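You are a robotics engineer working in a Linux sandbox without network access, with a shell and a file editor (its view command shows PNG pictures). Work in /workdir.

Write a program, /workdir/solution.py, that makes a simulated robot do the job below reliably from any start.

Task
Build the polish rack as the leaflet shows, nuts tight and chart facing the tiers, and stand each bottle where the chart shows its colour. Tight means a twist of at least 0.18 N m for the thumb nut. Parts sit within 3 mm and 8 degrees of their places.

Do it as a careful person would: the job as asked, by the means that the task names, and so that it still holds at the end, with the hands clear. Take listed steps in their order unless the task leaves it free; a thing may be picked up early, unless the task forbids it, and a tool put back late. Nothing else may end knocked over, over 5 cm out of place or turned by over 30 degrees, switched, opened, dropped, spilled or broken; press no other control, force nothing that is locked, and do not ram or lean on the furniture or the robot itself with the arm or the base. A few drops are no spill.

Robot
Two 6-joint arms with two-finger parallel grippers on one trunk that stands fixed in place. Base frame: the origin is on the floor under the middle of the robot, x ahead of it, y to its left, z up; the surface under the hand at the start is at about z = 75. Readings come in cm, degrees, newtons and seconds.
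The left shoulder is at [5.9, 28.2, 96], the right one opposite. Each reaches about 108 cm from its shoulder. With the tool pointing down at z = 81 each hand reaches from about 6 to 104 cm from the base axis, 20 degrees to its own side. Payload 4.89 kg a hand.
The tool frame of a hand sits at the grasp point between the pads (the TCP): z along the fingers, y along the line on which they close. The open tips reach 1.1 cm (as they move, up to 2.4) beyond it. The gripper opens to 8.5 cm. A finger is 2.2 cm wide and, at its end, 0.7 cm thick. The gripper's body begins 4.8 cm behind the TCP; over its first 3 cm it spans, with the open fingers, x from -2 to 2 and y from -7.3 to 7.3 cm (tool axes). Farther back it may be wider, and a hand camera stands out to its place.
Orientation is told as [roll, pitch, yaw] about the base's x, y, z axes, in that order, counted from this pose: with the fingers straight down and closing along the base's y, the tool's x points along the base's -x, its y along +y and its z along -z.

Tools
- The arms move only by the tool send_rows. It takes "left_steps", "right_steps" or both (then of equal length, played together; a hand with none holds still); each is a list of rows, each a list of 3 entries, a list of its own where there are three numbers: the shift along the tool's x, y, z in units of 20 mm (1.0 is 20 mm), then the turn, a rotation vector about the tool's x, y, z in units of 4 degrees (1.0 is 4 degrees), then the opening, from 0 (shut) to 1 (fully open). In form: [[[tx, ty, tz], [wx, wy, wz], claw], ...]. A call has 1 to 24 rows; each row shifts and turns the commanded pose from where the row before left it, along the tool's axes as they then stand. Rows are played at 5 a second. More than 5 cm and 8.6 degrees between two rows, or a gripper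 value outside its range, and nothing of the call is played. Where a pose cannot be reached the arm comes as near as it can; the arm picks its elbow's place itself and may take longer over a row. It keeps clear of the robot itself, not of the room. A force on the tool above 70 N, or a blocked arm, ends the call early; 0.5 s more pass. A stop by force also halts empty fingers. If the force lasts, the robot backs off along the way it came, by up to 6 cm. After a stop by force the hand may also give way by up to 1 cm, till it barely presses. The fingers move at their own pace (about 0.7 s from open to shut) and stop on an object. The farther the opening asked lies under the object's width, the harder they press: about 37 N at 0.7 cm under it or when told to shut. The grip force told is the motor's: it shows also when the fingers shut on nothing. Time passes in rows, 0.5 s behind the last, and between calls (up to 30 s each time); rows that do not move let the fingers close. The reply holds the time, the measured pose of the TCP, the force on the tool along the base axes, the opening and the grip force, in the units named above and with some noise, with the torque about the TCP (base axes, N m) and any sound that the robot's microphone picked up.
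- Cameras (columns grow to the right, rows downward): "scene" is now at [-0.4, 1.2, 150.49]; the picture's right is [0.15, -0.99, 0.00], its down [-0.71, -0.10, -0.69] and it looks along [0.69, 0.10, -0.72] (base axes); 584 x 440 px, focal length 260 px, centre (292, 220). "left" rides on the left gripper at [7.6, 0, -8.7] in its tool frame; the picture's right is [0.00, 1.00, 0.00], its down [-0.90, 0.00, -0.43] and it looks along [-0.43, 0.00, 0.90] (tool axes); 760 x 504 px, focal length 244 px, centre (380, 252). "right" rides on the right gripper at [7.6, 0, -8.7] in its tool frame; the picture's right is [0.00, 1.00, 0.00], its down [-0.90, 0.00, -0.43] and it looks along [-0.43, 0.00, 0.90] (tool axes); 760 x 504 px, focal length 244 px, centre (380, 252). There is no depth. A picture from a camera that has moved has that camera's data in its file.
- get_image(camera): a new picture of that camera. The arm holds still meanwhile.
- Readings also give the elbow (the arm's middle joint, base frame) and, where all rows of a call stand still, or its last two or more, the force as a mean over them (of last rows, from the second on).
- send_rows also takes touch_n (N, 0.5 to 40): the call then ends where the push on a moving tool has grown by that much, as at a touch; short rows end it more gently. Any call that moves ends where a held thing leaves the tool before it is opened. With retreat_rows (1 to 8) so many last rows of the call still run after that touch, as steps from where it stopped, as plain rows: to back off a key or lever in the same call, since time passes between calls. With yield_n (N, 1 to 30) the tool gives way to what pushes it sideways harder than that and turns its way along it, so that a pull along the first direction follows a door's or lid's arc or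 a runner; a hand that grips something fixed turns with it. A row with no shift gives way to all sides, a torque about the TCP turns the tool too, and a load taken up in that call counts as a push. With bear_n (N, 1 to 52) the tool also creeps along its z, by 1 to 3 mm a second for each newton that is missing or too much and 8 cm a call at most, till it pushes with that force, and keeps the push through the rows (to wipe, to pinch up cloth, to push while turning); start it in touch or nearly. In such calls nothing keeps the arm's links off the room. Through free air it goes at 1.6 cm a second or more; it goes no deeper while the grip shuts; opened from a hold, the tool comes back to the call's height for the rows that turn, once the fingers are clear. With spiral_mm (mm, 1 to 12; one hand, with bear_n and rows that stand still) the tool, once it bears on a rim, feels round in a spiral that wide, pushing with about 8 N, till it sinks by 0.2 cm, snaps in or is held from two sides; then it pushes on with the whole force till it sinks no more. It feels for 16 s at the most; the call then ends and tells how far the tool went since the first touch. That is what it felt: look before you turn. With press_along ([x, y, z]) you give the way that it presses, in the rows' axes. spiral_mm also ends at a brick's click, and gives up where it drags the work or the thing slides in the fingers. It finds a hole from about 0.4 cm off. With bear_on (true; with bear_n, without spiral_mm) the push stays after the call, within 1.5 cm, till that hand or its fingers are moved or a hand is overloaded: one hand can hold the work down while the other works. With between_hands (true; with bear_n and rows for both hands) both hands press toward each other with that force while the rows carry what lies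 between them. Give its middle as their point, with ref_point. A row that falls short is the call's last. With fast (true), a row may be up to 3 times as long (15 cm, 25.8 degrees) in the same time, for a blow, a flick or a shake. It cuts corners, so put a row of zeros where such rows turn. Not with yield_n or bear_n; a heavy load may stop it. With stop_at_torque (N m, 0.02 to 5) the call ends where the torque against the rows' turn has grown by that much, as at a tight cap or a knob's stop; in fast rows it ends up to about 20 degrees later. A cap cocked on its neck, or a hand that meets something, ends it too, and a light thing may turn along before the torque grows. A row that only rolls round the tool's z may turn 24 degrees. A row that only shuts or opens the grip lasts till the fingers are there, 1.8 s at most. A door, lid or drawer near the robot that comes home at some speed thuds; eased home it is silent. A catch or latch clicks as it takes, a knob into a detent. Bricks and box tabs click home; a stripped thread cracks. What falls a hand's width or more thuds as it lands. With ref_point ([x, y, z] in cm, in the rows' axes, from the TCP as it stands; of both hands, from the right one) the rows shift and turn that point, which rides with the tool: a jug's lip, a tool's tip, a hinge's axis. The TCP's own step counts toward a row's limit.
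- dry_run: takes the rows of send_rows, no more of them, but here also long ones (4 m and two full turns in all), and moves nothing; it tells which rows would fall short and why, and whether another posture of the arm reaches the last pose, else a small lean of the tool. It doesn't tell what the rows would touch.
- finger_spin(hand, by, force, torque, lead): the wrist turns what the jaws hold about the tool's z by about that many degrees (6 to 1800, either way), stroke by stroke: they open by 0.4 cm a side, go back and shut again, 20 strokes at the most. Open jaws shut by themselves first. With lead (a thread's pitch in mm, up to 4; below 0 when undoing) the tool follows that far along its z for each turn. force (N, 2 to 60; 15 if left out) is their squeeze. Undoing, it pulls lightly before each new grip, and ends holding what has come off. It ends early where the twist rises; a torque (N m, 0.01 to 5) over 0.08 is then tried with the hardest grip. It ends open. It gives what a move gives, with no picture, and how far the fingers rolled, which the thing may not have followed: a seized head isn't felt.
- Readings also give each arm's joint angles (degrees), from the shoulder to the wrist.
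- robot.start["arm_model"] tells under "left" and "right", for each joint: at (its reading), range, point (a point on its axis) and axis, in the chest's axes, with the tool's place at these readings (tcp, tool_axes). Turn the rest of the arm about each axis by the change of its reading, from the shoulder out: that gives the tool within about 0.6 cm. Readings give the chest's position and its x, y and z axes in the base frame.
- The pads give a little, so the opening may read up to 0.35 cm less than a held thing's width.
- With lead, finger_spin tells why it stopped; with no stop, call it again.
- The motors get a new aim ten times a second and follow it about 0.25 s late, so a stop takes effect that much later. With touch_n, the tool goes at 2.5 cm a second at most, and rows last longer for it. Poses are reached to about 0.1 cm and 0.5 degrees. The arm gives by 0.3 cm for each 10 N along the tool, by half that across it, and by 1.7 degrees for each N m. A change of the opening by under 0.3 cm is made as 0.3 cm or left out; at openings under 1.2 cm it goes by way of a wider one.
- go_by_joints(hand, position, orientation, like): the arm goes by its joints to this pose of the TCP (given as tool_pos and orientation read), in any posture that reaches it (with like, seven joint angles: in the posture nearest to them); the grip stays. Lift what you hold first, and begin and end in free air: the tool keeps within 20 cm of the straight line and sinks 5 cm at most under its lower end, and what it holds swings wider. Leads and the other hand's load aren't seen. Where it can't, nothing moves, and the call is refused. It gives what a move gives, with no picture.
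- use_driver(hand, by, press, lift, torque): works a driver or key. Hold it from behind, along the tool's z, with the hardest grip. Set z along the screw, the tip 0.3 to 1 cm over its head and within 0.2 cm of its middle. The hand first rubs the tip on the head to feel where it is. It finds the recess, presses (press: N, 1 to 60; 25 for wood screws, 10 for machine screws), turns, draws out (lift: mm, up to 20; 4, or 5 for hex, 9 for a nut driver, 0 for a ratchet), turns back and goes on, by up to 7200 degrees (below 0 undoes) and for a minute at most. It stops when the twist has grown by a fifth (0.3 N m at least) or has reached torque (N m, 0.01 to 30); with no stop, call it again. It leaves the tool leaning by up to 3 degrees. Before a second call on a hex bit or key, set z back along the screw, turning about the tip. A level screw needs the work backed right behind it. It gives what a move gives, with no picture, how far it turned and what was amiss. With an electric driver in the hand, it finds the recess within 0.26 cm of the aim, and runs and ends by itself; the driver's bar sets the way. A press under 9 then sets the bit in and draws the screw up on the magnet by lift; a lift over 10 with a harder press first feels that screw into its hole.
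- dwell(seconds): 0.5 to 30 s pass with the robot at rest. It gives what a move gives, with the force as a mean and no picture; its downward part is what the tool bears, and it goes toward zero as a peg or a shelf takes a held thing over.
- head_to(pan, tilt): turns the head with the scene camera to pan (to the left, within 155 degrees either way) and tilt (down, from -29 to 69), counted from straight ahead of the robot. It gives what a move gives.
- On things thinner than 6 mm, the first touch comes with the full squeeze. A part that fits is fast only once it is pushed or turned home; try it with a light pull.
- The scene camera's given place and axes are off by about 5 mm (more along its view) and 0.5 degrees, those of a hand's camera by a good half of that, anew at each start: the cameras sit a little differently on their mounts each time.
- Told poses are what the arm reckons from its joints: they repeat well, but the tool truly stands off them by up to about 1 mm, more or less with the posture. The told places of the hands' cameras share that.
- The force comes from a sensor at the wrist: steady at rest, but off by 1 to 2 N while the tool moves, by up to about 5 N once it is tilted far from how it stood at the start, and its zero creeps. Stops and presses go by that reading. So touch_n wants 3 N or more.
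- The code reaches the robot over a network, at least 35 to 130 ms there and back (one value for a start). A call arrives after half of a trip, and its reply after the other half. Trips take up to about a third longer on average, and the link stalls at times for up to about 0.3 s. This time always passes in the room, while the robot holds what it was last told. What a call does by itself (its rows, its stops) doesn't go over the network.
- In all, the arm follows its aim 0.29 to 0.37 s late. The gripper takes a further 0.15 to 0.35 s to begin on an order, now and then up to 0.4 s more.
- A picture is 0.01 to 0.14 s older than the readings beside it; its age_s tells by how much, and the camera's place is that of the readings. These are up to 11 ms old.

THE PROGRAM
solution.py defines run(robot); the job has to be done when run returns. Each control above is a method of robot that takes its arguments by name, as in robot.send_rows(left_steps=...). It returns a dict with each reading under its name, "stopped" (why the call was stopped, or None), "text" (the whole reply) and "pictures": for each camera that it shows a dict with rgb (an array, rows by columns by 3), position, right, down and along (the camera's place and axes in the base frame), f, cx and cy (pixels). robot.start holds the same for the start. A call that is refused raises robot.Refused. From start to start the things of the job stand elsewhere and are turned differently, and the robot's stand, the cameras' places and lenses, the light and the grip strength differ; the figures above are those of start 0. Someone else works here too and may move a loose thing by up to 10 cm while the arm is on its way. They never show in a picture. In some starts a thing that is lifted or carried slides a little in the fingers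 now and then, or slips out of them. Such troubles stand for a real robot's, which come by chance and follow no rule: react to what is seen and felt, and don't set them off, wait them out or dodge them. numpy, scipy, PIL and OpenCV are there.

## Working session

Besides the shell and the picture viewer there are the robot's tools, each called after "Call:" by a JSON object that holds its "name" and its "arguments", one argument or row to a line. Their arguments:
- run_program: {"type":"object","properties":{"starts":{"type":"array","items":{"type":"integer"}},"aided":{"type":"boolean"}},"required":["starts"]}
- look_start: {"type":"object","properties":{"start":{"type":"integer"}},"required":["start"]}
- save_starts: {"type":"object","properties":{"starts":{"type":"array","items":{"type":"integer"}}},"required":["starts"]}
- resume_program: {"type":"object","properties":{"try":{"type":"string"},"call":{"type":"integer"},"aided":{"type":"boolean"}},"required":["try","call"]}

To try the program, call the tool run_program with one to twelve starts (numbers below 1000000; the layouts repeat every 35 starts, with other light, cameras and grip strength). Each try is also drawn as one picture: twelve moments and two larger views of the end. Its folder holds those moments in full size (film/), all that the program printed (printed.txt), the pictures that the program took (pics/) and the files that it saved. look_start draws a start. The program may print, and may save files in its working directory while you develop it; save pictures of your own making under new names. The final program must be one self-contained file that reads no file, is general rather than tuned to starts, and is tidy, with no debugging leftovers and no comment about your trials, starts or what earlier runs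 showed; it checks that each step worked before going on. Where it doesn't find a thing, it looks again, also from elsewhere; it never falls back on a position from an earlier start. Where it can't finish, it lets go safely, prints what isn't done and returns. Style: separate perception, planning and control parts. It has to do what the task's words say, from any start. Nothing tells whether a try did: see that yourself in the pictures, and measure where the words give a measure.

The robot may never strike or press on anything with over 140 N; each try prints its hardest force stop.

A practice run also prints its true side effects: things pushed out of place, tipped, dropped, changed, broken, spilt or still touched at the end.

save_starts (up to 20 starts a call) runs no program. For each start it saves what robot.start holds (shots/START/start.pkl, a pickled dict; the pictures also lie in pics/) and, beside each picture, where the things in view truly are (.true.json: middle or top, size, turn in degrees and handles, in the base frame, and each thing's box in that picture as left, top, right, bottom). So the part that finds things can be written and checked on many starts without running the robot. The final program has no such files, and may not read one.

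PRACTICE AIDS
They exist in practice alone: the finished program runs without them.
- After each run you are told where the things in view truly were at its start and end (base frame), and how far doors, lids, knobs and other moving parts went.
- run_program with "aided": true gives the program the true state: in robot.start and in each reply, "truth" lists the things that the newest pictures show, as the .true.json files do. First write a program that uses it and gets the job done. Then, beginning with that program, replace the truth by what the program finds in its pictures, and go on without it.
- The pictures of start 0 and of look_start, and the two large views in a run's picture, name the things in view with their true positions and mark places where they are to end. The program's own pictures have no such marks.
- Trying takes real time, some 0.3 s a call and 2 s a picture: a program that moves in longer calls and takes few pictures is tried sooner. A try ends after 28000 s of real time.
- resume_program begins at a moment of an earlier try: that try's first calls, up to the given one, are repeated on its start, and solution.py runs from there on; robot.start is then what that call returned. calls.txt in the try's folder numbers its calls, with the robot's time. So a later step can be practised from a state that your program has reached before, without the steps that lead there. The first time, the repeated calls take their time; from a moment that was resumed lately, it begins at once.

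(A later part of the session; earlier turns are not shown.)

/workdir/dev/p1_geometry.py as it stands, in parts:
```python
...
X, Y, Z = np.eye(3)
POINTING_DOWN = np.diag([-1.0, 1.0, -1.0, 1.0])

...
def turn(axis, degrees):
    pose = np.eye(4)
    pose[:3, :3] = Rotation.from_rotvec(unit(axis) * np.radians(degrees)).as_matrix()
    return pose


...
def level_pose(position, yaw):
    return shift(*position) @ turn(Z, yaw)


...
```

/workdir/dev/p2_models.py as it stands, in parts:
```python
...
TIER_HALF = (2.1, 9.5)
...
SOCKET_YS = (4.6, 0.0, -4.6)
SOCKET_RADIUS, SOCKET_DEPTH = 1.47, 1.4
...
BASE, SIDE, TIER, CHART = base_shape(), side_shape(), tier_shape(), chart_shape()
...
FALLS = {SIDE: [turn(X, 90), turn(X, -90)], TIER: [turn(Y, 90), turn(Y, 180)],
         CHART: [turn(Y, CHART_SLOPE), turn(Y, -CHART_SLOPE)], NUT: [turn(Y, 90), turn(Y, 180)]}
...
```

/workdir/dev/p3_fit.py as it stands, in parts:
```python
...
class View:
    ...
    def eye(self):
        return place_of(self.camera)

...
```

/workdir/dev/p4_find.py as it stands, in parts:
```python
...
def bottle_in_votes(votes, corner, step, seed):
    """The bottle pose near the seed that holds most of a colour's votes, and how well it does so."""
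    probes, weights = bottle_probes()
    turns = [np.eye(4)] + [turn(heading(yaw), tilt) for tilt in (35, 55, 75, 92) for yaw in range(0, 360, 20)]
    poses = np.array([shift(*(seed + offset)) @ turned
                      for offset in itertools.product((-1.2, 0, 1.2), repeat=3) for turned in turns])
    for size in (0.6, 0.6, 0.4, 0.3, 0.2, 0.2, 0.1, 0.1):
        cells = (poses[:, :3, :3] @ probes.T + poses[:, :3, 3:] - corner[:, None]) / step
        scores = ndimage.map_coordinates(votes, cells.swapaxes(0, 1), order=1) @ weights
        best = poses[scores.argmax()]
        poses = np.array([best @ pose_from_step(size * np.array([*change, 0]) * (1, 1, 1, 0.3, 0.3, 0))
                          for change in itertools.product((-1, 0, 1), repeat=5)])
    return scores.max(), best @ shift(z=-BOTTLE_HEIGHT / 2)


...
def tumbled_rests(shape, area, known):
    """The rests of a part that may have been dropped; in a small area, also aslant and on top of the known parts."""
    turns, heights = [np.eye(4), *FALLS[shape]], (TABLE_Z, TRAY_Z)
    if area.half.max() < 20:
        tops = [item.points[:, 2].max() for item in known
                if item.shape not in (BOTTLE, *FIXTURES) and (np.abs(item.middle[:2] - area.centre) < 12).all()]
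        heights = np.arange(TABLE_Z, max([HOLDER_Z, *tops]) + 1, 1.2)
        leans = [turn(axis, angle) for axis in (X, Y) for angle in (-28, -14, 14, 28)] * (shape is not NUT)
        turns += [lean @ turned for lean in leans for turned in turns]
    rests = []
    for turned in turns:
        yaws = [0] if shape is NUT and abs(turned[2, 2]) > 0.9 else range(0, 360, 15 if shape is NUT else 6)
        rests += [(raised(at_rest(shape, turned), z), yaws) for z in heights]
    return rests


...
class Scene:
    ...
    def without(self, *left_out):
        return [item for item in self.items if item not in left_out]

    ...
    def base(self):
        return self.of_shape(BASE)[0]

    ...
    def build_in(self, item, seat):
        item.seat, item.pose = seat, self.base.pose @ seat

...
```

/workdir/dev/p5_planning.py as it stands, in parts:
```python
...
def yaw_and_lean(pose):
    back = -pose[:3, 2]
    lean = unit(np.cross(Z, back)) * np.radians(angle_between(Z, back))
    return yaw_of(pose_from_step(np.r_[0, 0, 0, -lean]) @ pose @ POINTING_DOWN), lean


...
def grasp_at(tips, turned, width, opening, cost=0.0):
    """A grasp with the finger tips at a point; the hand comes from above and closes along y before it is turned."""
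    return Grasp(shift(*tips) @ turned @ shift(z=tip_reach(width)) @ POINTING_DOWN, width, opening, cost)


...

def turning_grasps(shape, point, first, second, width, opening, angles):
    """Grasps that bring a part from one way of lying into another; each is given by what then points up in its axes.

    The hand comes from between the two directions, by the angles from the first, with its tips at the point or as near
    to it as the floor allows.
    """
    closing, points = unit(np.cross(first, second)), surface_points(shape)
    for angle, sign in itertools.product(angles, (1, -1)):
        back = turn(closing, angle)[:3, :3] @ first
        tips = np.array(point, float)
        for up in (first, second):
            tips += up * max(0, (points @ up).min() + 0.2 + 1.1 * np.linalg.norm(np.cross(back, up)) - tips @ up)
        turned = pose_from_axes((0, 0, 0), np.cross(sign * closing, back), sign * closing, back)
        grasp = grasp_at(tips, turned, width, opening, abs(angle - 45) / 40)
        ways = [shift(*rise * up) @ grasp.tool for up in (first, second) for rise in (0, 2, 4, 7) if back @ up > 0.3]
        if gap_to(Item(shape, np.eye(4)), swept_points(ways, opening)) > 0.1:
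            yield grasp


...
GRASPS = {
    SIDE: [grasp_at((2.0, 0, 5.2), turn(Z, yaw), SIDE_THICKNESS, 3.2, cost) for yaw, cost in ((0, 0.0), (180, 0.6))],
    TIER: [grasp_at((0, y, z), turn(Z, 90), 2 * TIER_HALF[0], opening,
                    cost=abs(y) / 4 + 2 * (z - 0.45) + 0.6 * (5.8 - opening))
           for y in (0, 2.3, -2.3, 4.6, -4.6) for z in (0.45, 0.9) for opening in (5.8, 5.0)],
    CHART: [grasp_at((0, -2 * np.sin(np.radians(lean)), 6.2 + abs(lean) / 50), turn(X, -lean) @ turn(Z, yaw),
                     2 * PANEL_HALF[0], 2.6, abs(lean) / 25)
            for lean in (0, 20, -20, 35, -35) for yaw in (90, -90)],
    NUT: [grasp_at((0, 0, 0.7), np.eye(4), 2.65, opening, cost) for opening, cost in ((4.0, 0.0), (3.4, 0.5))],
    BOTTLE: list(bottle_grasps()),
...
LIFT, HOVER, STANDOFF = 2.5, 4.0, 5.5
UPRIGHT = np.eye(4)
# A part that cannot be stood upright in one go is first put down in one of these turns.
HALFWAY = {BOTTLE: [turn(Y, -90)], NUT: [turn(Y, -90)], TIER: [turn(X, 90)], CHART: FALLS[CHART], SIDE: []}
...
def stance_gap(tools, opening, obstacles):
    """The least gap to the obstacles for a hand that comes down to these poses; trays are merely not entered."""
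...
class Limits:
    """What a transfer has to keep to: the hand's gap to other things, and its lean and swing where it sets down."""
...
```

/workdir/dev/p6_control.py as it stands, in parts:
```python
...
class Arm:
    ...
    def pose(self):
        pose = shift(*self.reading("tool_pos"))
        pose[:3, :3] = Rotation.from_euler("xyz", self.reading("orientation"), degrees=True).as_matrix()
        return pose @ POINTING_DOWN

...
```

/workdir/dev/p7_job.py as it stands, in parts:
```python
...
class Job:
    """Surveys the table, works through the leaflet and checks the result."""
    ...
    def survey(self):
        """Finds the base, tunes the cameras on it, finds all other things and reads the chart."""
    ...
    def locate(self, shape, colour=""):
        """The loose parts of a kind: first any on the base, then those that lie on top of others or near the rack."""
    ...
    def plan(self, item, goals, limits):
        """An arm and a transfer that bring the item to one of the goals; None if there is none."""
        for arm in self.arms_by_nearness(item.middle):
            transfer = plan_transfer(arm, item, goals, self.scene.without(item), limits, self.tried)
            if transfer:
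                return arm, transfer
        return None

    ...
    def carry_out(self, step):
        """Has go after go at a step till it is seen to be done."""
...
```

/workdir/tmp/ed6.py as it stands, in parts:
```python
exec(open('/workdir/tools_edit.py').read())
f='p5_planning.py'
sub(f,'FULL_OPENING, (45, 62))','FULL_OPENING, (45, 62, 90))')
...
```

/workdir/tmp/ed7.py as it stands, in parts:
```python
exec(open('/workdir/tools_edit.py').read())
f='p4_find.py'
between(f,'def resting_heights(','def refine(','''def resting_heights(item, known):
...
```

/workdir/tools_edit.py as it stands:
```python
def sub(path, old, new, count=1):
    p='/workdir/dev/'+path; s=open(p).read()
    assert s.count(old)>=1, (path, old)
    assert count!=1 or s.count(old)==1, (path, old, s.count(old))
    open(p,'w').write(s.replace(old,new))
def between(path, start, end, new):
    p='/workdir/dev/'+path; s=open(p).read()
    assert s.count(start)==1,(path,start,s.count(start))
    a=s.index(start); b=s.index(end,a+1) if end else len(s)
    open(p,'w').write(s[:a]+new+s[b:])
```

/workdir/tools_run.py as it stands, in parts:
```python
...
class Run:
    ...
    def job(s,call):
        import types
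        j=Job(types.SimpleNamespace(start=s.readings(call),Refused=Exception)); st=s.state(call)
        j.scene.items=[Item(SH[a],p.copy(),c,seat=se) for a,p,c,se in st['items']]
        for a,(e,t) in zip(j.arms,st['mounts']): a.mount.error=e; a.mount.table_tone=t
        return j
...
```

View /workdir/tmp/a.png

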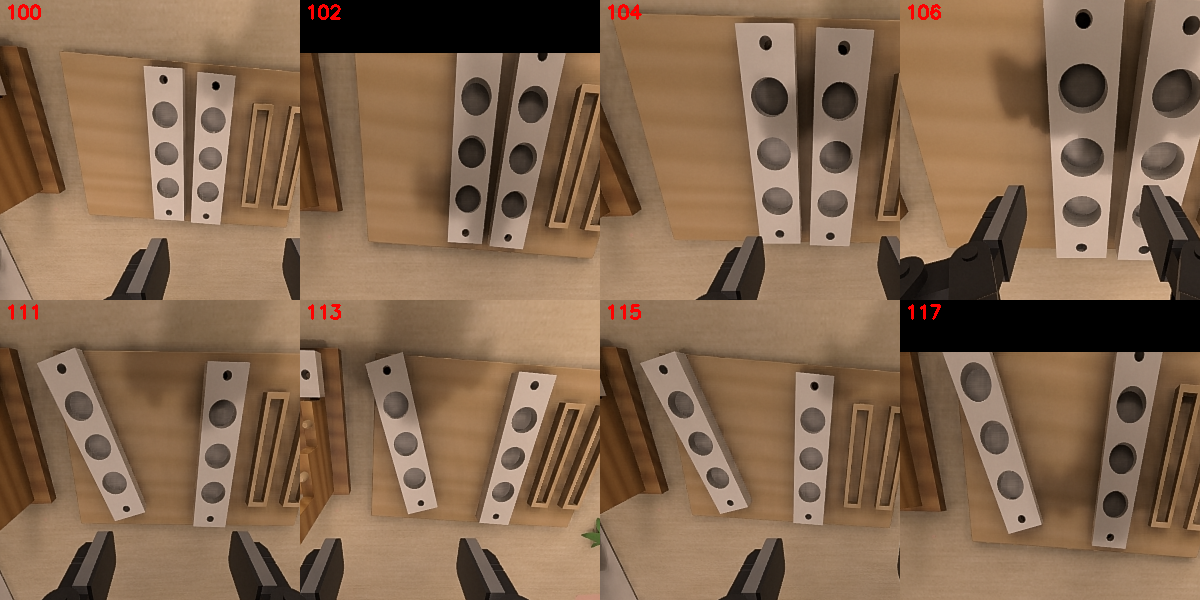

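```bash
cd /workdir && cat > tmp/e.py <<'EOF'
exec(open('/workdir/tools_edit.py').read())
between('p5_planning.py', "    TIER: [grasp_at((0, y, z), turn(Z, 90)", "    CHART: [grasp_at(", "    TIER: list(tier_grasps()),\n")
sub('p5_planning.py', "def turning_grasps(", '''def tier_grasps():
    """Grasps across the tier and, for one that has no room at its flanks, on the web between two sockets."""
    for y, z, opening in itertools.product((0, 2.3, -2.3, 4.6, -4.6), (0.45, 0.9), (5.8, 5.0)):
        cost = abs(y) / 4 + 2 * (z - 0.45) + 0.6 * (5.8 - opening)
        yield grasp_at((0, y, z), turn(Z, 90), 2 * TIER_HALF[0], opening, cost)
    web = SOCKET_YS[0] - 2 * np.sqrt(SOCKET_RADIUS ** 2 - 1.1 ** 2)
    for y in (2.3, -2.3):
        yield grasp_at((0, y, 0.9), UPRIGHT, web, web + 1.1, cost=3.0)


def turning_grasps(''')
sub('p5_planning.py', "UPRIGHT = np.eye(4)\n", "")
sub('p1_geometry.py', "POINTING_DOWN = np.diag", "UPRIGHT = np.eye(4)\nPOINTING_DOWN = np.diag")
sub('p5_planning.py', "grasp_at((0, 0, 0.7), np.eye(4), 2.65", "grasp_at((0, 0, 0.7), UPRIGHT, 2.65")
sub('p4_find.py', "turns = [np.eye(4)] + [turn(heading", "turns = [UPRIGHT] + [turn(heading")
sub('p4_find.py', "turns, heights = [np.eye(4), *FALLS[shape]]", "turns, heights = [UPRIGHT, *FALLS[shape]]")
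EOF
python3 tmp/e.py; cat > dev/e12.py <<'EOF'


# ---- development only: tiers are taken by their sockets alone
GRASPS[TIER][:] = GRASPS[TIER][-2:]
def _work(job):
    job.survey()
    job.steps = job.steps[:5]
    for step in job.steps:
        job.carry_out(step)
Job.work = _work
EOF
./build.sh; cat > tmp/c3.py <<'EOF'
exec(open('/workdir/tools_run.py').read())
for name in ('023_start210','023_start217','023_start237'):
    R=Run(name); st=R.states[2]; j=R.job(st['call']); sc=j.scene
    keep=GRASPS[TIER][:]; GRASPS[TIER][:]=keep[-2:]
    for nm,sh,seat,_ in st['steps'][2:5]:
        t=j.locate(TIER)[0]; r=j.plan(t,[sc.base.pose@seat],Limits(0.2,30))
        print(name,nm,r and (r[0].side,round(r[1].grasp.width,2),[round(yaw_and_lean(p@r[1].grasp.tool)[0]) for p in (r[1].start,r[1].goal)],round(stance_gap([r[1].goal@r[1].grasp.tool],r[1].grasp.opening,sc.without(t)),2)))
        sc.build_in(t,seat)
    GRASPS[TIER][:]=keep
R=Run('023_start210'); j=R.job(109); j=R.job(84); sc=j.scene; t=j.locate(TIER)[0]; t.pose=level_pose((65.71,37.25,75.9),86.94)
r=j.plan(t,[sc.base.pose@R.states[3]['steps'][3][2]],Limits(0.2,30)); print('blocked case',r and r[1].grasp.width)
EOF
python3 tmp/c3.py; ./build.sh dev/elog.py dev/e12.py
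```

```text
2696 solution.py
023_start210 bottom tier ('left', np.float64(2.65), [87, -1], 2.0)
023_start210 middle tier ('left', np.float64(2.65), [86, -1], 2.0)
023_start210 top tier ('left', np.float64(2.65), [85, -1], 1.29)
023_start217 bottom tier ('left', np.float64(2.65), [-89, 77], 2.0)
023_start217 middle tier ('left', np.float64(2.65), [90, 77], 2.0)
023_start217 top tier ('left', np.float64(2.65), [-85, 77], 1.29)
023_start237 bottom tier ('left', np.float64(2.65), [-89, 0], 2.0)
023_start237 middle tier ('left', np.float64(2.65), [87, 0], 2.0)
023_start237 top tier ('left', np.float64(2.65), [86, 0], 2.0)
blocked case 2.649717969113185
2805 solution.py
```

Call:
{"name": "run_program", "arguments": {
  "starts": [240,243,248,264],
  "aided": true
}}

```text
start 240: the program ran to its end; ended at 394 s after 214 calls; force stops 0; side effects: none; picture: runs/024_start240/film.png
truly, at the start (base frame, cm): slotted rack base middle [69.5, 10.0, 75.8], turned -90.0 degrees; stepped side middle [68.3, 52.9, 84.4], turned -98.0 degrees; stepped side middle [67.7, 48.4, 84.4], turned -98.0 degrees; bottle tier middle [66.9, 42.6, 76.9], turned -9.0 degrees; bottle tier middle [65.9, 35.3, 76.9], turned -8.0 degrees; bottle tier middle [64.9, 28.1, 76.9], turned -7.0 degrees; gel polish bottle middle [63.3, -22.6, 79.5], turned 127.0 degrees; gel polish bottle middle [58.2, -7.6, 79.5], turned 81.0 degrees; gel polish bottle middle [73.1, -12.7, 79.5], turned -86.0 degrees; gel polish bottle middle [57.6, -21.9, 79.5], turned -169.0 degrees; gel polish bottle middle [75.4, -8.0, 79.5], turned 84.0 degrees; gel polish bottle middle [66.5, -12.7, 79.5], turned -98.0 degrees; gel polish bottle middle [59.9, -12.7, 79.5], turned -86.0 degrees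; gel polish bottle middle [73.1, -18.9, 79.5], turned -74.0 degrees; gel polish bottle middle [65.9, -7.3, 79.5], turned 20.0 degrees; colour chart middle [66.5, -30.7, 81.1], turned 180.0 degrees
truly, at the end (base frame, cm): slotted rack base middle [69.5, 9.9, 75.8], turned -90.0 degrees; stepped side middle [69.4, 18.1, 83.6], turned -90.0 degrees; stepped side middle [69.5, 1.6, 83.6], turned -90.0 degrees; bottle tier middle [66.9, 42.6, 76.9], turned -9.0 degrees; bottle tier middle [65.9, 35.3, 76.9], turned -8.0 degrees; bottle tier middle [65.7, 28.1, 76.9], turned -7.0 degrees; gel polish bottle middle [63.3, -22.6, 79.5], turned 127.0 degrees; gel polish bottle middle [58.2, -7.6, 79.5], turned 81.0 degrees; gel polish bottle middle [73.1, -12.7, 79.5], turned -86.0 degrees; gel polish bottle middle [57.6, -21.9, 79.5], turned -169.0 degrees; gel polish bottle middle [75.4, -8.0, 79.5], turned 84.0 degrees; gel polish bottle middle [66.5, -12.7, 79.5], turned -98.0 degrees; gel polish bottle middle [59.9, -12.7, 79.5], turned -86.0 degrees; gel polish bottle middle [73.1, -18.9, 79.5], turned -74.0 degrees; gel polish bottle middle [65.9, -7.3, 79.5], turned 20.0 degrees; colour chart middle [66.5, -30.7, 81.1], turned 180.0 degrees
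bottom tier: the fingers did not shut on the tier
bottom tier: the fingers did not shut on the tier
bottom tier: the fingers did not shut on the tier
bottom tier: the fingers did not shut on the tier
bottom tier: the fingers did not shut on the tier
bottom tier: the fingers did not shut on the tier
bottom tier: the fingers did not shut on the tier
bottom tier: the fingers did not shut on the tier
bottom tier: the fingers did not shut on the tier
Stopped (Unfinished): the bottom tier could not be put in its place.
Not done: bottom tier, middle tier, top tier.

start 243: the program ran to its end; ended at 435 s after 237 calls; force stops 0; side effects: none; picture: runs/024_start243/film.png
truly, at the start (base frame, cm): slotted rack base middle [54.5, 10.0, 75.8], turned -90.0 degrees; stepped side middle [51.5, 51.7, 84.4], turned -90.0 degrees; stepped side middle [51.5, 47.2, 84.4], turned -90.0 degrees; bottle tier middle [57.9, 42.1, 76.9], turned -175.0 degrees; bottle tier middle [51.5, 34.0, 76.9], turned 0.0 degrees; bottle tier middle [51.5, 26.7, 76.9], turned 1.0 degrees; gel polish bottle middle [50.3, -17.9, 79.5], turned 66.0 degrees; gel polish bottle middle [51.4, -11.2, 79.5], turned 126.0 degrees; gel polish bottle middle [60.6, -12.7, 79.5], turned 61.0 degrees; gel polish bottle middle [44.9, -18.9, 79.5], turned -74.0 degrees; gel polish bottle middle [61.5, -25.7, 79.5], turned -142.0 degrees; gel polish bottle middle [55.3, -5.5, 79.5], turned -79.0 degrees; gel polish bottle middle [44.9, -12.7, 79.5], turned -86.0 degrees; gel polish bottle middle [58.1, -18.9, 79.5], turned -74.0 degrees; gel polish bottle middle [50.4, -5.5, 79.5], turned 14.0 degrees; colour chart middle [51.5, -30.7, 81.1], turned 180.0 degrees
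truly, at the end (base frame, cm): slotted rack base middle [54.5, 10.0, 75.8], turned -90.0 degrees; stepped side middle [54.4, 1.8, 83.6], turned -90.0 degrees; stepped side middle [54.5, 18.3, 83.6], turned -90.0 degrees; bottle tier middle [57.9, 41.8, 76.9], turned -176.0 degrees; bottle tier middle [51.4, 33.7, 76.9], turned 0.0 degrees; bottle tier middle [51.5, 26.5, 76.9], turned 0.0 degrees; gel polish bottle middle [50.3, -17.9, 79.5], turned 66.0 degrees; gel polish bottle middle [51.4, -11.2, 79.5], turned 126.0 degrees; gel polish bottle middle [60.6, -12.7, 79.5], turned 61.0 degrees; gel polish bottle middle [44.9, -18.9, 79.5], turned -74.0 degrees; gel polish bottle middle [61.5, -25.7, 79.5], turned -142.0 degrees; gel polish bottle middle [55.3, -5.5, 79.5], turned -79.0 degrees; gel polish bottle middle [44.9, -12.7, 79.5], turned -86.0 degrees; gel polish bottle middle [58.1, -18.9, 79.5], turned -74.0 degrees; gel polish bottle middle [50.4, -5.5, 79.5], turned 14.0 degrees; colour chart middle [51.5, -30.7, 81.1], turned 180.0 degrees
right side: the side has slipped out of the fingers
right side: there is no way to take the side
bottom tier: the fingers did not shut on the tier
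bottom tier: the fingers did not shut on the tier
bottom tier: the fingers did not shut on the tier
bottom tier: the fingers did not shut on the tier
bottom tier: the fingers did not shut on the tier
bottom tier: the fingers did not shut on the tier
bottom tier: the fingers did not shut on the tier
bottom tier: the fingers did not shut on the tier
bottom tier: the fingers did not shut on the tier
Stopped (Unfinished): the bottom tier could not be put in its place.
Not done: bottom tier, middle tier, top tier.

start 248: the program ran to its end; ended at 382 s after 228 calls; force stops 0; side effects: none; picture: runs/024_start248/film.png
truly, at the start (base frame, cm): slotted rack base middle [53.7, 1.0, 75.8], turned 1.0 degrees; stepped side middle [54.6, 41.9, 84.4], turned -88.0 degrees; stepped side middle [54.7, 37.4, 84.4], turned -88.0 degrees; bottle tier middle [57.7, 32.6, 76.9], turned -173.0 degrees; bottle tier middle [55.1, 24.3, 76.9], turned 2.0 degrees; bottle tier middle [65.4, 15.4, 76.9], turned 168.0 degrees; gel polish bottle middle [65.9, -33.9, 79.5], turned -150.0 degrees; gel polish bottle middle [50.1, -9.1, 77.2], turned -12.0 degrees; gel polish bottle middle [60.9, -22.4, 79.5], turned -19.0 degrees; gel polish bottle middle [49.9, -28.9, 79.5], turned -74.0 degrees; gel polish bottle middle [64.2, -14.0, 79.5], turned 167.0 degrees; gel polish bottle middle [55.9, -23.9, 79.5], turned 91.0 degrees; gel polish bottle middle [40.1, -24.4, 76.3], turned 96.0 degrees; gel polish bottle middle [64.7, -27.8, 79.5], turned -115.0 degrees; gel polish bottle middle [58.0, -14.8, 79.5], turned -19.0 degrees; colour chart middle [56.5, -40.7, 81.1], turned 180.0 degrees
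truly, at the end (base frame, cm): slotted rack base middle [53.7, 1.0, 75.8], turned 1.0 degrees; stepped side middle [45.4, 0.9, 83.6], turned 1.0 degrees; stepped side middle [62.0, 1.1, 83.6], turned 1.0 degrees; bottle tier middle [57.7, 32.6, 76.9], turned -173.0 degrees; bottle tier middle [55.1, 24.3, 76.9], turned 2.0 degrees; bottle tier middle [65.6, 15.3, 76.9], turned 168.0 degrees; gel polish bottle middle [65.9, -33.9, 79.5], turned -150.0 degrees; gel polish bottle middle [53.6, 19.4, 79.5], turned -120.0 degrees; gel polish bottle middle [60.9, -22.4, 79.5], turned -19.0 degrees; gel polish bottle middle [49.9, -28.9, 79.5], turned -74.0 degrees; gel polish bottle middle [64.2, -14.0, 79.5], turned 167.0 degrees; gel polish bottle middle [55.9, -23.9, 79.5], turned 91.0 degrees; gel polish bottle middle [40.1, -24.4, 76.3], turned 96.0 degrees; gel polish bottle middle [64.7, -27.8, 79.5], turned -115.0 degrees; gel polish bottle middle [58.0, -14.8, 79.5], turned -19.0 degrees; colour chart middle [56.5, -40.7, 81.1], turned 180.0 degrees
bottom tier: the fingers did not shut on the tier
bottom tier: the fingers did not shut on the tier
bottom tier: the fingers did not shut on the tier
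bottom tier: the fingers did not shut on the tier
bottom tier: the fingers did not shut on the tier
bottom tier: the fingers did not shut on the tier
bottom tier: the fingers did not shut on the tier
bottom tier: the fingers did not shut on the tier
bottom tier: the fingers did not shut on the tier
Stopped (Unfinished): the bottom tier could not be put in its place.
Not done: bottom tier, middle tier, top tier.

start 264: the program ran to its end; ended at 372 s after 214 calls; force stops 0; side effects: none; picture: runs/024_start264/film.png
truly, at the start (base frame, cm): slotted rack base middle [64.4, -5.9, 75.8], turned 10.0 degrees; stepped side middle [69.9, 37.1, 84.4], turned -96.0 degrees; stepped side middle [69.5, 32.6, 84.4], turned -96.0 degrees; bottle tier middle [68.8, 26.8, 76.9], turned -7.0 degrees; bottle tier middle [68.1, 19.5, 76.9], turned -6.0 degrees; bottle tier middle [59.3, 10.3, 76.9], turned 168.0 degrees; gel polish bottle middle [67.6, -33.5, 79.5], turned 147.0 degrees; gel polish bottle middle [57.3, -20.3, 79.5], turned -7.0 degrees; gel polish bottle middle [73.1, -27.7, 79.5], turned -86.0 degrees; gel polish bottle middle [59.1, -32.8, 79.5], turned -160.0 degrees; gel polish bottle middle [73.1, -19.6, 79.5], turned 4.0 degrees; gel polish bottle middle [66.5, -27.7, 79.5], turned -98.0 degrees; gel polish bottle middle [56.1, -27.6, 79.5], turned -141.0 degrees; gel polish bottle middle [75.1, -38.1, 79.5], turned -25.0 degrees; gel polish bottle middle [66.5, -21.5, 79.5], turned -110.0 degrees; colour chart middle [66.5, -45.7, 81.1], turned 180.0 degrees
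truly, at the end (base frame, cm): slotted rack base middle [64.4, -5.9, 75.8], turned 10.0 degrees; stepped side middle [56.2, -7.3, 83.6], turned 10.0 degrees; stepped side middle [72.6, -4.5, 83.6], turned 10.0 degrees; bottle tier middle [68.8, 26.8, 76.9], turned -7.0 degrees; bottle tier middle [68.1, 19.5, 76.9], turned -6.0 degrees; bottle tier middle [59.2, 10.3, 76.9], turned 168.0 degrees; gel polish bottle middle [67.6, -33.5, 79.5], turned 147.0 degrees; gel polish bottle middle [57.3, -20.3, 79.5], turned -7.0 degrees; gel polish bottle middle [73.1, -27.7, 79.5], turned -86.0 degrees; gel polish bottle middle [59.1, -32.8, 79.5], turned -160.0 degrees; gel polish bottle middle [73.1, -19.6, 79.5], turned 4.0 degrees; gel polish bottle middle [66.5, -27.7, 79.5], turned -98.0 degrees; gel polish bottle middle [56.1, -27.6, 79.5], turned -141.0 degrees; gel polish bottle middle [75.1, -38.1, 79.5], turned -25.0 degrees; gel polish bottle middle [66.5, -21.5, 79.5], turned -110.0 degrees; colour chart middle [66.5, -45.7, 81.1], turned 180.0 degrees
bottom tier: the fingers did not shut on the tier
bottom tier: the fingers did not shut on the tier
bottom tier: the fingers did not shut on the tier
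bottom tier: the fingers did not shut on the tier
bottom tier: the fingers did not shut on the tier
bottom tier: the fingers did not shut on the tier
bottom tier: the fingers did not shut on the tier
bottom tier: the fingers did not shut on the tier
bottom tier: the fingers did not shut on the tier
Stopped (Unfinished): the bottom tier could not be put in its place.
Not done: bottom tier, middle tier, top tier.
```

```bash
cd /workdir; cat build.sh; cat dev/e12.py; ls runs | tail -20; grep -n "web" dev/*.py
```

```text
#!/bin/bash
# usage: build.sh [extra dev files...]   (none: the final program)
cd /workdir
if [ $# -eq 0 ]; then cat dev/p[0-9]*.py > solution.py; else cat dev/p[0-9]*.py "$@" dev/tape.py > solution.py; fi
python3 -m py_compile solution.py && wc -l solution.py


# ---- development only: tiers are taken by their sockets alone
GRASPS[TIER][:] = GRASPS[TIER][-2:]
def _work(job):
    job.survey()
    job.steps = job.steps[:5]
    for step in job.steps:
        job.carry_out(step)
Job.work = _work
022_start183
022_start190
022_start194
022_start198
023_start210
023_start216
023_start217
023_start218
023_start219
023_start221
023_start226
023_start229
023_start233
023_start234
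023_start235
023_start237
024_start240
024_start243
024_start248
024_start264
dev/p5_planning.py:199:    """Grasps across the tier and, for one that has no room at its flanks, on the web between two sockets."""
dev/p5_planning.py:203:    web = SOCKET_YS[0] - 2 * np.sqrt(SOCKET_RADIUS ** 2 - 1.1 ** 2)
dev/p5_planning.py:205:        yield grasp_at((0, y, 0.9), UPRIGHT, web, web + 1.1, cost=3.0)
```

```bash
cd /workdir; cat tools_run.py; cat dev/elog.py; cat dev/tape.py; cat tmp/fk.sh
```

```text
# offline access to a dev run: R=Run('013_start5'); R.view(call), R.scene(call), R.job(call)
exec(open('/workdir/devlib.py').read())
SH={s.name:s for s in (BASE,SIDE,TIER,CHART,NUT,BOTTLE,*FIXTURES)}
class Run:
    def __init__(s,name):
        s.dir=f'/workdir/runs/{name}'; s.tape=pickle.load(open(s.dir+'/tape.pkl','rb'))
        try: s.states=pickle.load(open(s.dir+'/states.pkl','rb'))
        except FileNotFoundError: s.states=[]
    def state(s,call): return ([x for x in s.states if x['call']<=call] or s.states[:1])[-1]
    def readings(s,call):
        r={}
        for _,_,x in s.tape[:call+1]:
            if isinstance(x,dict): r.update(x)
        return r
    def job(s,call):
        import types
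        j=Job(types.SimpleNamespace(start=s.readings(call),Refused=Exception)); st=s.state(call)
        j.scene.items=[Item(SH[a],p.copy(),c,seat=se) for a,p,c,se in st['items']]
        for a,(e,t) in zip(j.arms,st['mounts']): a.mount.error=e; a.mount.table_tone=t
        return j
    def pics(s): return [i for i,(n,k,r) in enumerate(s.tape) if n=='get_image']
    def view(s,call,job=None):
        from PIL import Image
        job=job or s.job(call); side=s.tape[call][1]['camera']; j=s.job(call); arm=getattr(j,side)
        f=sorted(glob.glob(f'{s.dir}/pics/*.png'),key=lambda f:int(os.path.basename(f).split('_')[0]))[3+s.pics().index(call)]; d=dict(s.tape[call][2]['pictures'][side]); d['rgb']=np.array(Image.open(f).convert('RGB'))
        v=View(d,getattr(job,side).mount,arm.pose,arm.opening); v.side=side; v.call=call; return v
def crop(v,P,half=110,zoom=2):
    c=v.project(np.array([P]))[0][0].astype(int); im=np.clip(v.rgb[...,::-1],0,255).astype(np.uint8)
    im=cv2.copyMakeBorder(im,400,400,400,400,cv2.BORDER_CONSTANT); c=np.clip(c,-200,900)+400
    return cv2.resize(im[c[1]-half:c[1]+half,c[0]-half:c[0]+half],None,fx=zoom,fy=zoom,interpolation=cv2.INTER_CUBIC)
def sheet(ims,cols,name='/workdir/tmp/a.png'):
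    h=max(i.shape[0] for i in ims); w=max(i.shape[1] for i in ims); rows=-(-len(ims)//cols); o=np.zeros((rows*h,cols*w,3),np.uint8)
    for k,i in enumerate(ims): o[k//cols*h:k//cols*h+i.shape[0],k%cols*w:k%cols*w+i.shape[1]]=i
    cv2.imwrite(name,o)
def sp(T): return (step_between(np.eye(4),T)*[1,1,1,57.3,57.3,57.3]).round(2).tolist()
def held_truth(R,c,word='polish'):
    r=R.tape[c][2]; side=R.tape[c][1]['camera']; j=R.job(c); a=getattr(j,side); T=a.pose
    ts=[t for t in r.get('truth',[]) if word in t['name']]
    if not ts: return None
    t=min(ts,key=lambda t:np.linalg.norm(T[:3,3]-t['centre'])); return t,transform(inverse(T),np.array(t['centre'])),a
def replay_job(name):
    """A job whose look_around hands out the recorded views that were taken at the asked places."""
    import types
    from PIL import Image
    R=Run(name); fs=sorted(glob.glob(f'{R.dir}/pics/*.png'),key=lambda f:int(os.path.basename(f).split('_')[0]))
    start=dict(R.tape[0][2]); start['pictures']={c:dict(p,rgb=np.array(Image.open([f for f in fs[:3] if c in os.path.basename(f)][0]).convert('RGB'))) for c,p in start['pictures'].items()}
    j=Job(types.SimpleNamespace(start=start,Refused=Exception)); pool=[]; rd={}
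    k=3
    for c,(n,kw,r) in enumerate(R.tape[:90]):
        if isinstance(r,dict): rd.update(r)
        if n=='get_image':
            side=kw['camera']; a=Arm(Link(types.SimpleNamespace(start=rd)),side); pool.append((side,a.pose,a.opening,dict(r['pictures'][side]),fs[k],c)); k+=1
    j.views=[]
    def look_from(arm,poses,opening=None):
        out=[]
        for p in poses:
            for e in pool:
                if e[0]==arm.side and np.linalg.norm((e[1]-p)[:2,3])<1.5 and turn_between(e[1],p)<5:
                    v=View(dict(e[3],rgb=np.array(Image.open(e[4]).convert('RGB'))),arm.mount,e[1],e[2]); v.side=e[0]; v.call=e[5]; out.append(v); pool.remove(e) if False else None; break
        j.views+=out; return out
    j.look_from=look_from; j.park=lambda a:None; j.R=R
    return j


# ---- development only: logging
def _wrap(cls, name, before=None, after=None):
    import time as _t
    holder = globals() if cls is None else None
    f = holder[name] if cls is None else getattr(cls, name)
    def g(*a, **k):
        if before:
            try: m = before(*a, **k); m and note(f'>{name}', m)
            except Exception as e: note('logerr', name, repr(e))
        t0 = _t.process_time()
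        try: r = f(*a, **k)
        except (Setback, Unfinished) as e:
            if not getattr(e, 'logged', 0): note(f'!!{name}', e); e.logged = 1
            raise
        if after:
            try: m = after(r, *a, **k); dt = _t.process_time() - t0; m and note(f' {name}', m, f'cpu{dt:.0f}' if dt > 2 else '')
            except Exception as e: note('logerr', name, repr(e))
        return r
    if cls is None: holder[name] = g
    else: setattr(cls, name, g)
def _F(a): return f"F{a.reading('ft_force').round(1).tolist()} M{a.reading('ft_torque').round(2).tolist()} o{a.opening:.2f}"
def _plan(r, job, item, goals, gap):
    if not r: return f'{item} NO PLAN gap {gap} goals {len(goals)}'
    a, T = r; o = []
    for p in (T.start, T.goal):
        tool = p @ T.grasp.tool; y, l = yaw_and_lean(tool)
        o.append(f'yaw {y:.0f} lean {np.degrees(np.linalg.norm(l)):.0f} gap {stance_gap([tool], T.grasp.opening, job.scene.without(item)):.1f}')
    return f'{show(item)} {"ASIDE " if len(goals) > 1 else ""}{a.side} c={T.grasp.cost:.1f} w={T.grasp.width:.1f} {o}'
def _dump(job):
    import pickle
    _dump.n = getattr(_dump, 'n', [])
    _dump.n.append(dict(call=note.count(), items=[(i.shape.name, i.pose, i.colour, i.seat) for i in job.scene.items],
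                        mounts=[(a.mount.error, a.mount.table_tone) for a in job.arms], steps=[(s.name, s.shape.name, s.seat, s.colour) for s in job.steps]))
    pickle.dump(_dump.n, open('states.pkl', 'wb'))
_wrap(Job, 'survey', after=lambda r, j: '\n    '.join([str([sp(a.mount.error) for a in j.arms]), *map(show, j.scene.items)]))
_wrap(Job, 'attempt', before=lambda j, s, *a, **k: (_dump(j), f'===== {s.name}')[1])
_wrap(Job, 'plan', after=_plan)
_wrap(Job, 'search', before=lambda j, c, *a, **k: str(np.round(c, 1)), after=lambda r, *a, **k: str(r))
_wrap(Job, 'lose', before=lambda j, i: show(i))
_wrap(Job, 'recover', before=lambda j: '.')
_wrap(Job, 'inspect', before=lambda j: (_dump(j), '.')[1], after=lambda r, j: str([s.name for s in j.open_steps()]))
_wrap(Job, 'measure_load', after=lambda r, j, a, v: f'slip {sp(a.load.grasp.tool @ a.load.hold)} s={a.load.item.support:.2f} {_F(a)}')
_wrap(Arm, 'take', after=lambda r, a, i, g: _F(a))
_wrap(Job, 'check_lift')
_wrap(Job, 'check_neighbours')
_wrap(Job, 'pick')
_wrap(Job, 'put_down', before=lambda j, a, p: str(p[:3, 3].round(1)))
_wrap(None, 'fit_held', before=lambda i, v, k: (setattr(i, 'was', i.pose), None)[1], after=lambda r, i, v, k: sys._getframe(2).f_code.co_name == 'check_lift' and f'{sp(inverse(i.was) @ i.pose)} s={i.support:.2f}')
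_wrap(Arm, 'lower_to', after=lambda r, a, p, *x, **k: f'{r} h={a.height_over(p):.2f} {_F(a)}')
_wrap(Arm, 'press_down', after=lambda r, a, *x, **k: f'{x} {k} z={a.load.item.place[2]:.2f} {_F(a)}')
_wrap(Arm, 'insert', after=lambda r, a, s, *x: f'{r} off {sp(inverse(s) @ a.load.item.pose)}')
_wrap(Arm, 'start_nut', after=lambda r, a, s: f'{r} off {sp(inverse(s) @ a.load.item.pose)}')
_wrap(Arm, 'tighten', after=lambda r, a, *x: f'{r:.3f} z={a.pose[2, 3]:.2f} {_F(a)}')
_wrap(Arm, 'follow', after=lambda r, a, *x, **k: r and f'STOP {r[:70]} {_F(a)}')
_wrap(Scene, 'confirm', before=lambda s, i, v: (setattr(i, 'was', i.pose), None)[1], after=lambda r, s, i, v: f'{r} {show(i)} moved {sp(inverse(i.was) @ i.pose)}')
_wrap(Scene, 'track_rack', before=lambda s, v: (setattr(s, 'was', s.base.pose), None)[1], after=lambda r, s, v: f'{r} {sp(inverse(s.was) @ s.base.pose)}')
_wrap(Scene, 'update', before=lambda s, v, a: (setattr(s, 'had', list(s.items)), None)[1], after=lambda r, s, *a, **k: f'{r} lacking {[(h.name, s.lacking(h)) for h in (TIER, CHART, SIDE, BOTTLE, NUT) if s.lacking(h)]} new {[show(i) for i in s.items if i not in s.had]}')
_wrap(None, 'sighting', after=lambda r, i, *a, **k: r is not None and (r < 0.45 or sys._getframe(2).f_code.co_name == 'check_built') and f'{i} {r:.2f}')
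import sys

import warnings; warnings.filterwarnings('ignore', 'Gimbal')


# ---- development only: record replies for offline replay
_run = run
def run(robot):
    import pickle, traceback
    tape = []
    def strip(reply):
        r = dict(reply)
        r['pictures'] = {c: {k: (v if k != 'rgb' else int(np.asarray(v, np.int64).sum())) for k, v in p.items()} for c, p in reply.get('pictures', {}).items()}
        return r
    class Rec:
        start = robot.start
        Refused = robot.Refused
        def __getattr__(self, name):
            def f(**kw):
                try: r = getattr(robot, name)(**kw)
                except robot.Refused as e:
                    tape.append((name, kw, str(e))); raise
                tape.append((name, kw, strip(r))); return r
            return f
    tape.append(('start', {}, strip(robot.start)))
    log = open('log.txt', 'w')
    import builtins
    def note(*a):
        t = next((r['time'] for _, _, r in tape[::-1] if isinstance(r, dict) and 'time' in r), 0)
        builtins.print(f'[{len(tape)-1} {t:.0f}s]', *a, file=log, flush=True)
    note.count = lambda: len(tape) - 1
    globals()['note'] = note
    try: _run(Rec())
    except Exception: note(traceback.format_exc()); print(traceback.format_exc()[-600:])
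    finally: pickle.dump(tape, open('tape.pkl', 'wb'))
def show(it):
    e=Rotation.from_matrix(it.pose[:3,:3]).as_euler('xyz',degrees=True)
    return f"{it.shape.name}{' '+it.colour if it.colour else ''} {it.place.round(2).tolist()} {e.round(2).tolist()} s={it.support:.2f}"
def sp(T): return (step_between(np.eye(4),T)*[1,1,1,57.3,57.3,57.3]).round(2).tolist()
#!/bin/bash
cd /workdir; A=(); B=(); i=0; for n in "$@"; do if (( i++ % 2 )); then B+=($n); else A+=($n); fi; done
timeout 560 python3 tmp/fake.py ${A[@]} > tmp/a.txt 2>&1 & 
: > tmp/b.txt; [ ${#B[@]} -gt 0 ] && timeout 560 python3 tmp/fake.py ${B[@]} > tmp/b.txt 2>&1; wait
cat tmp/a.txt tmp/b.txt | grep -v '^Not done' | sed 's/The rack is built and all bottles stand in their places./OK/; s/lean /l/g; s/yaw /y/g; s/gap /g/g; s/ bottle//; s/calls.*cpu//; s/robot//; s/layout /L/' | tr -d "'" | cut -c1-200 | awk '{printf "%s%s", (/^L[0-9]/ ? "\n" : " |"), $0}' | sed 's/  */ /g'
```

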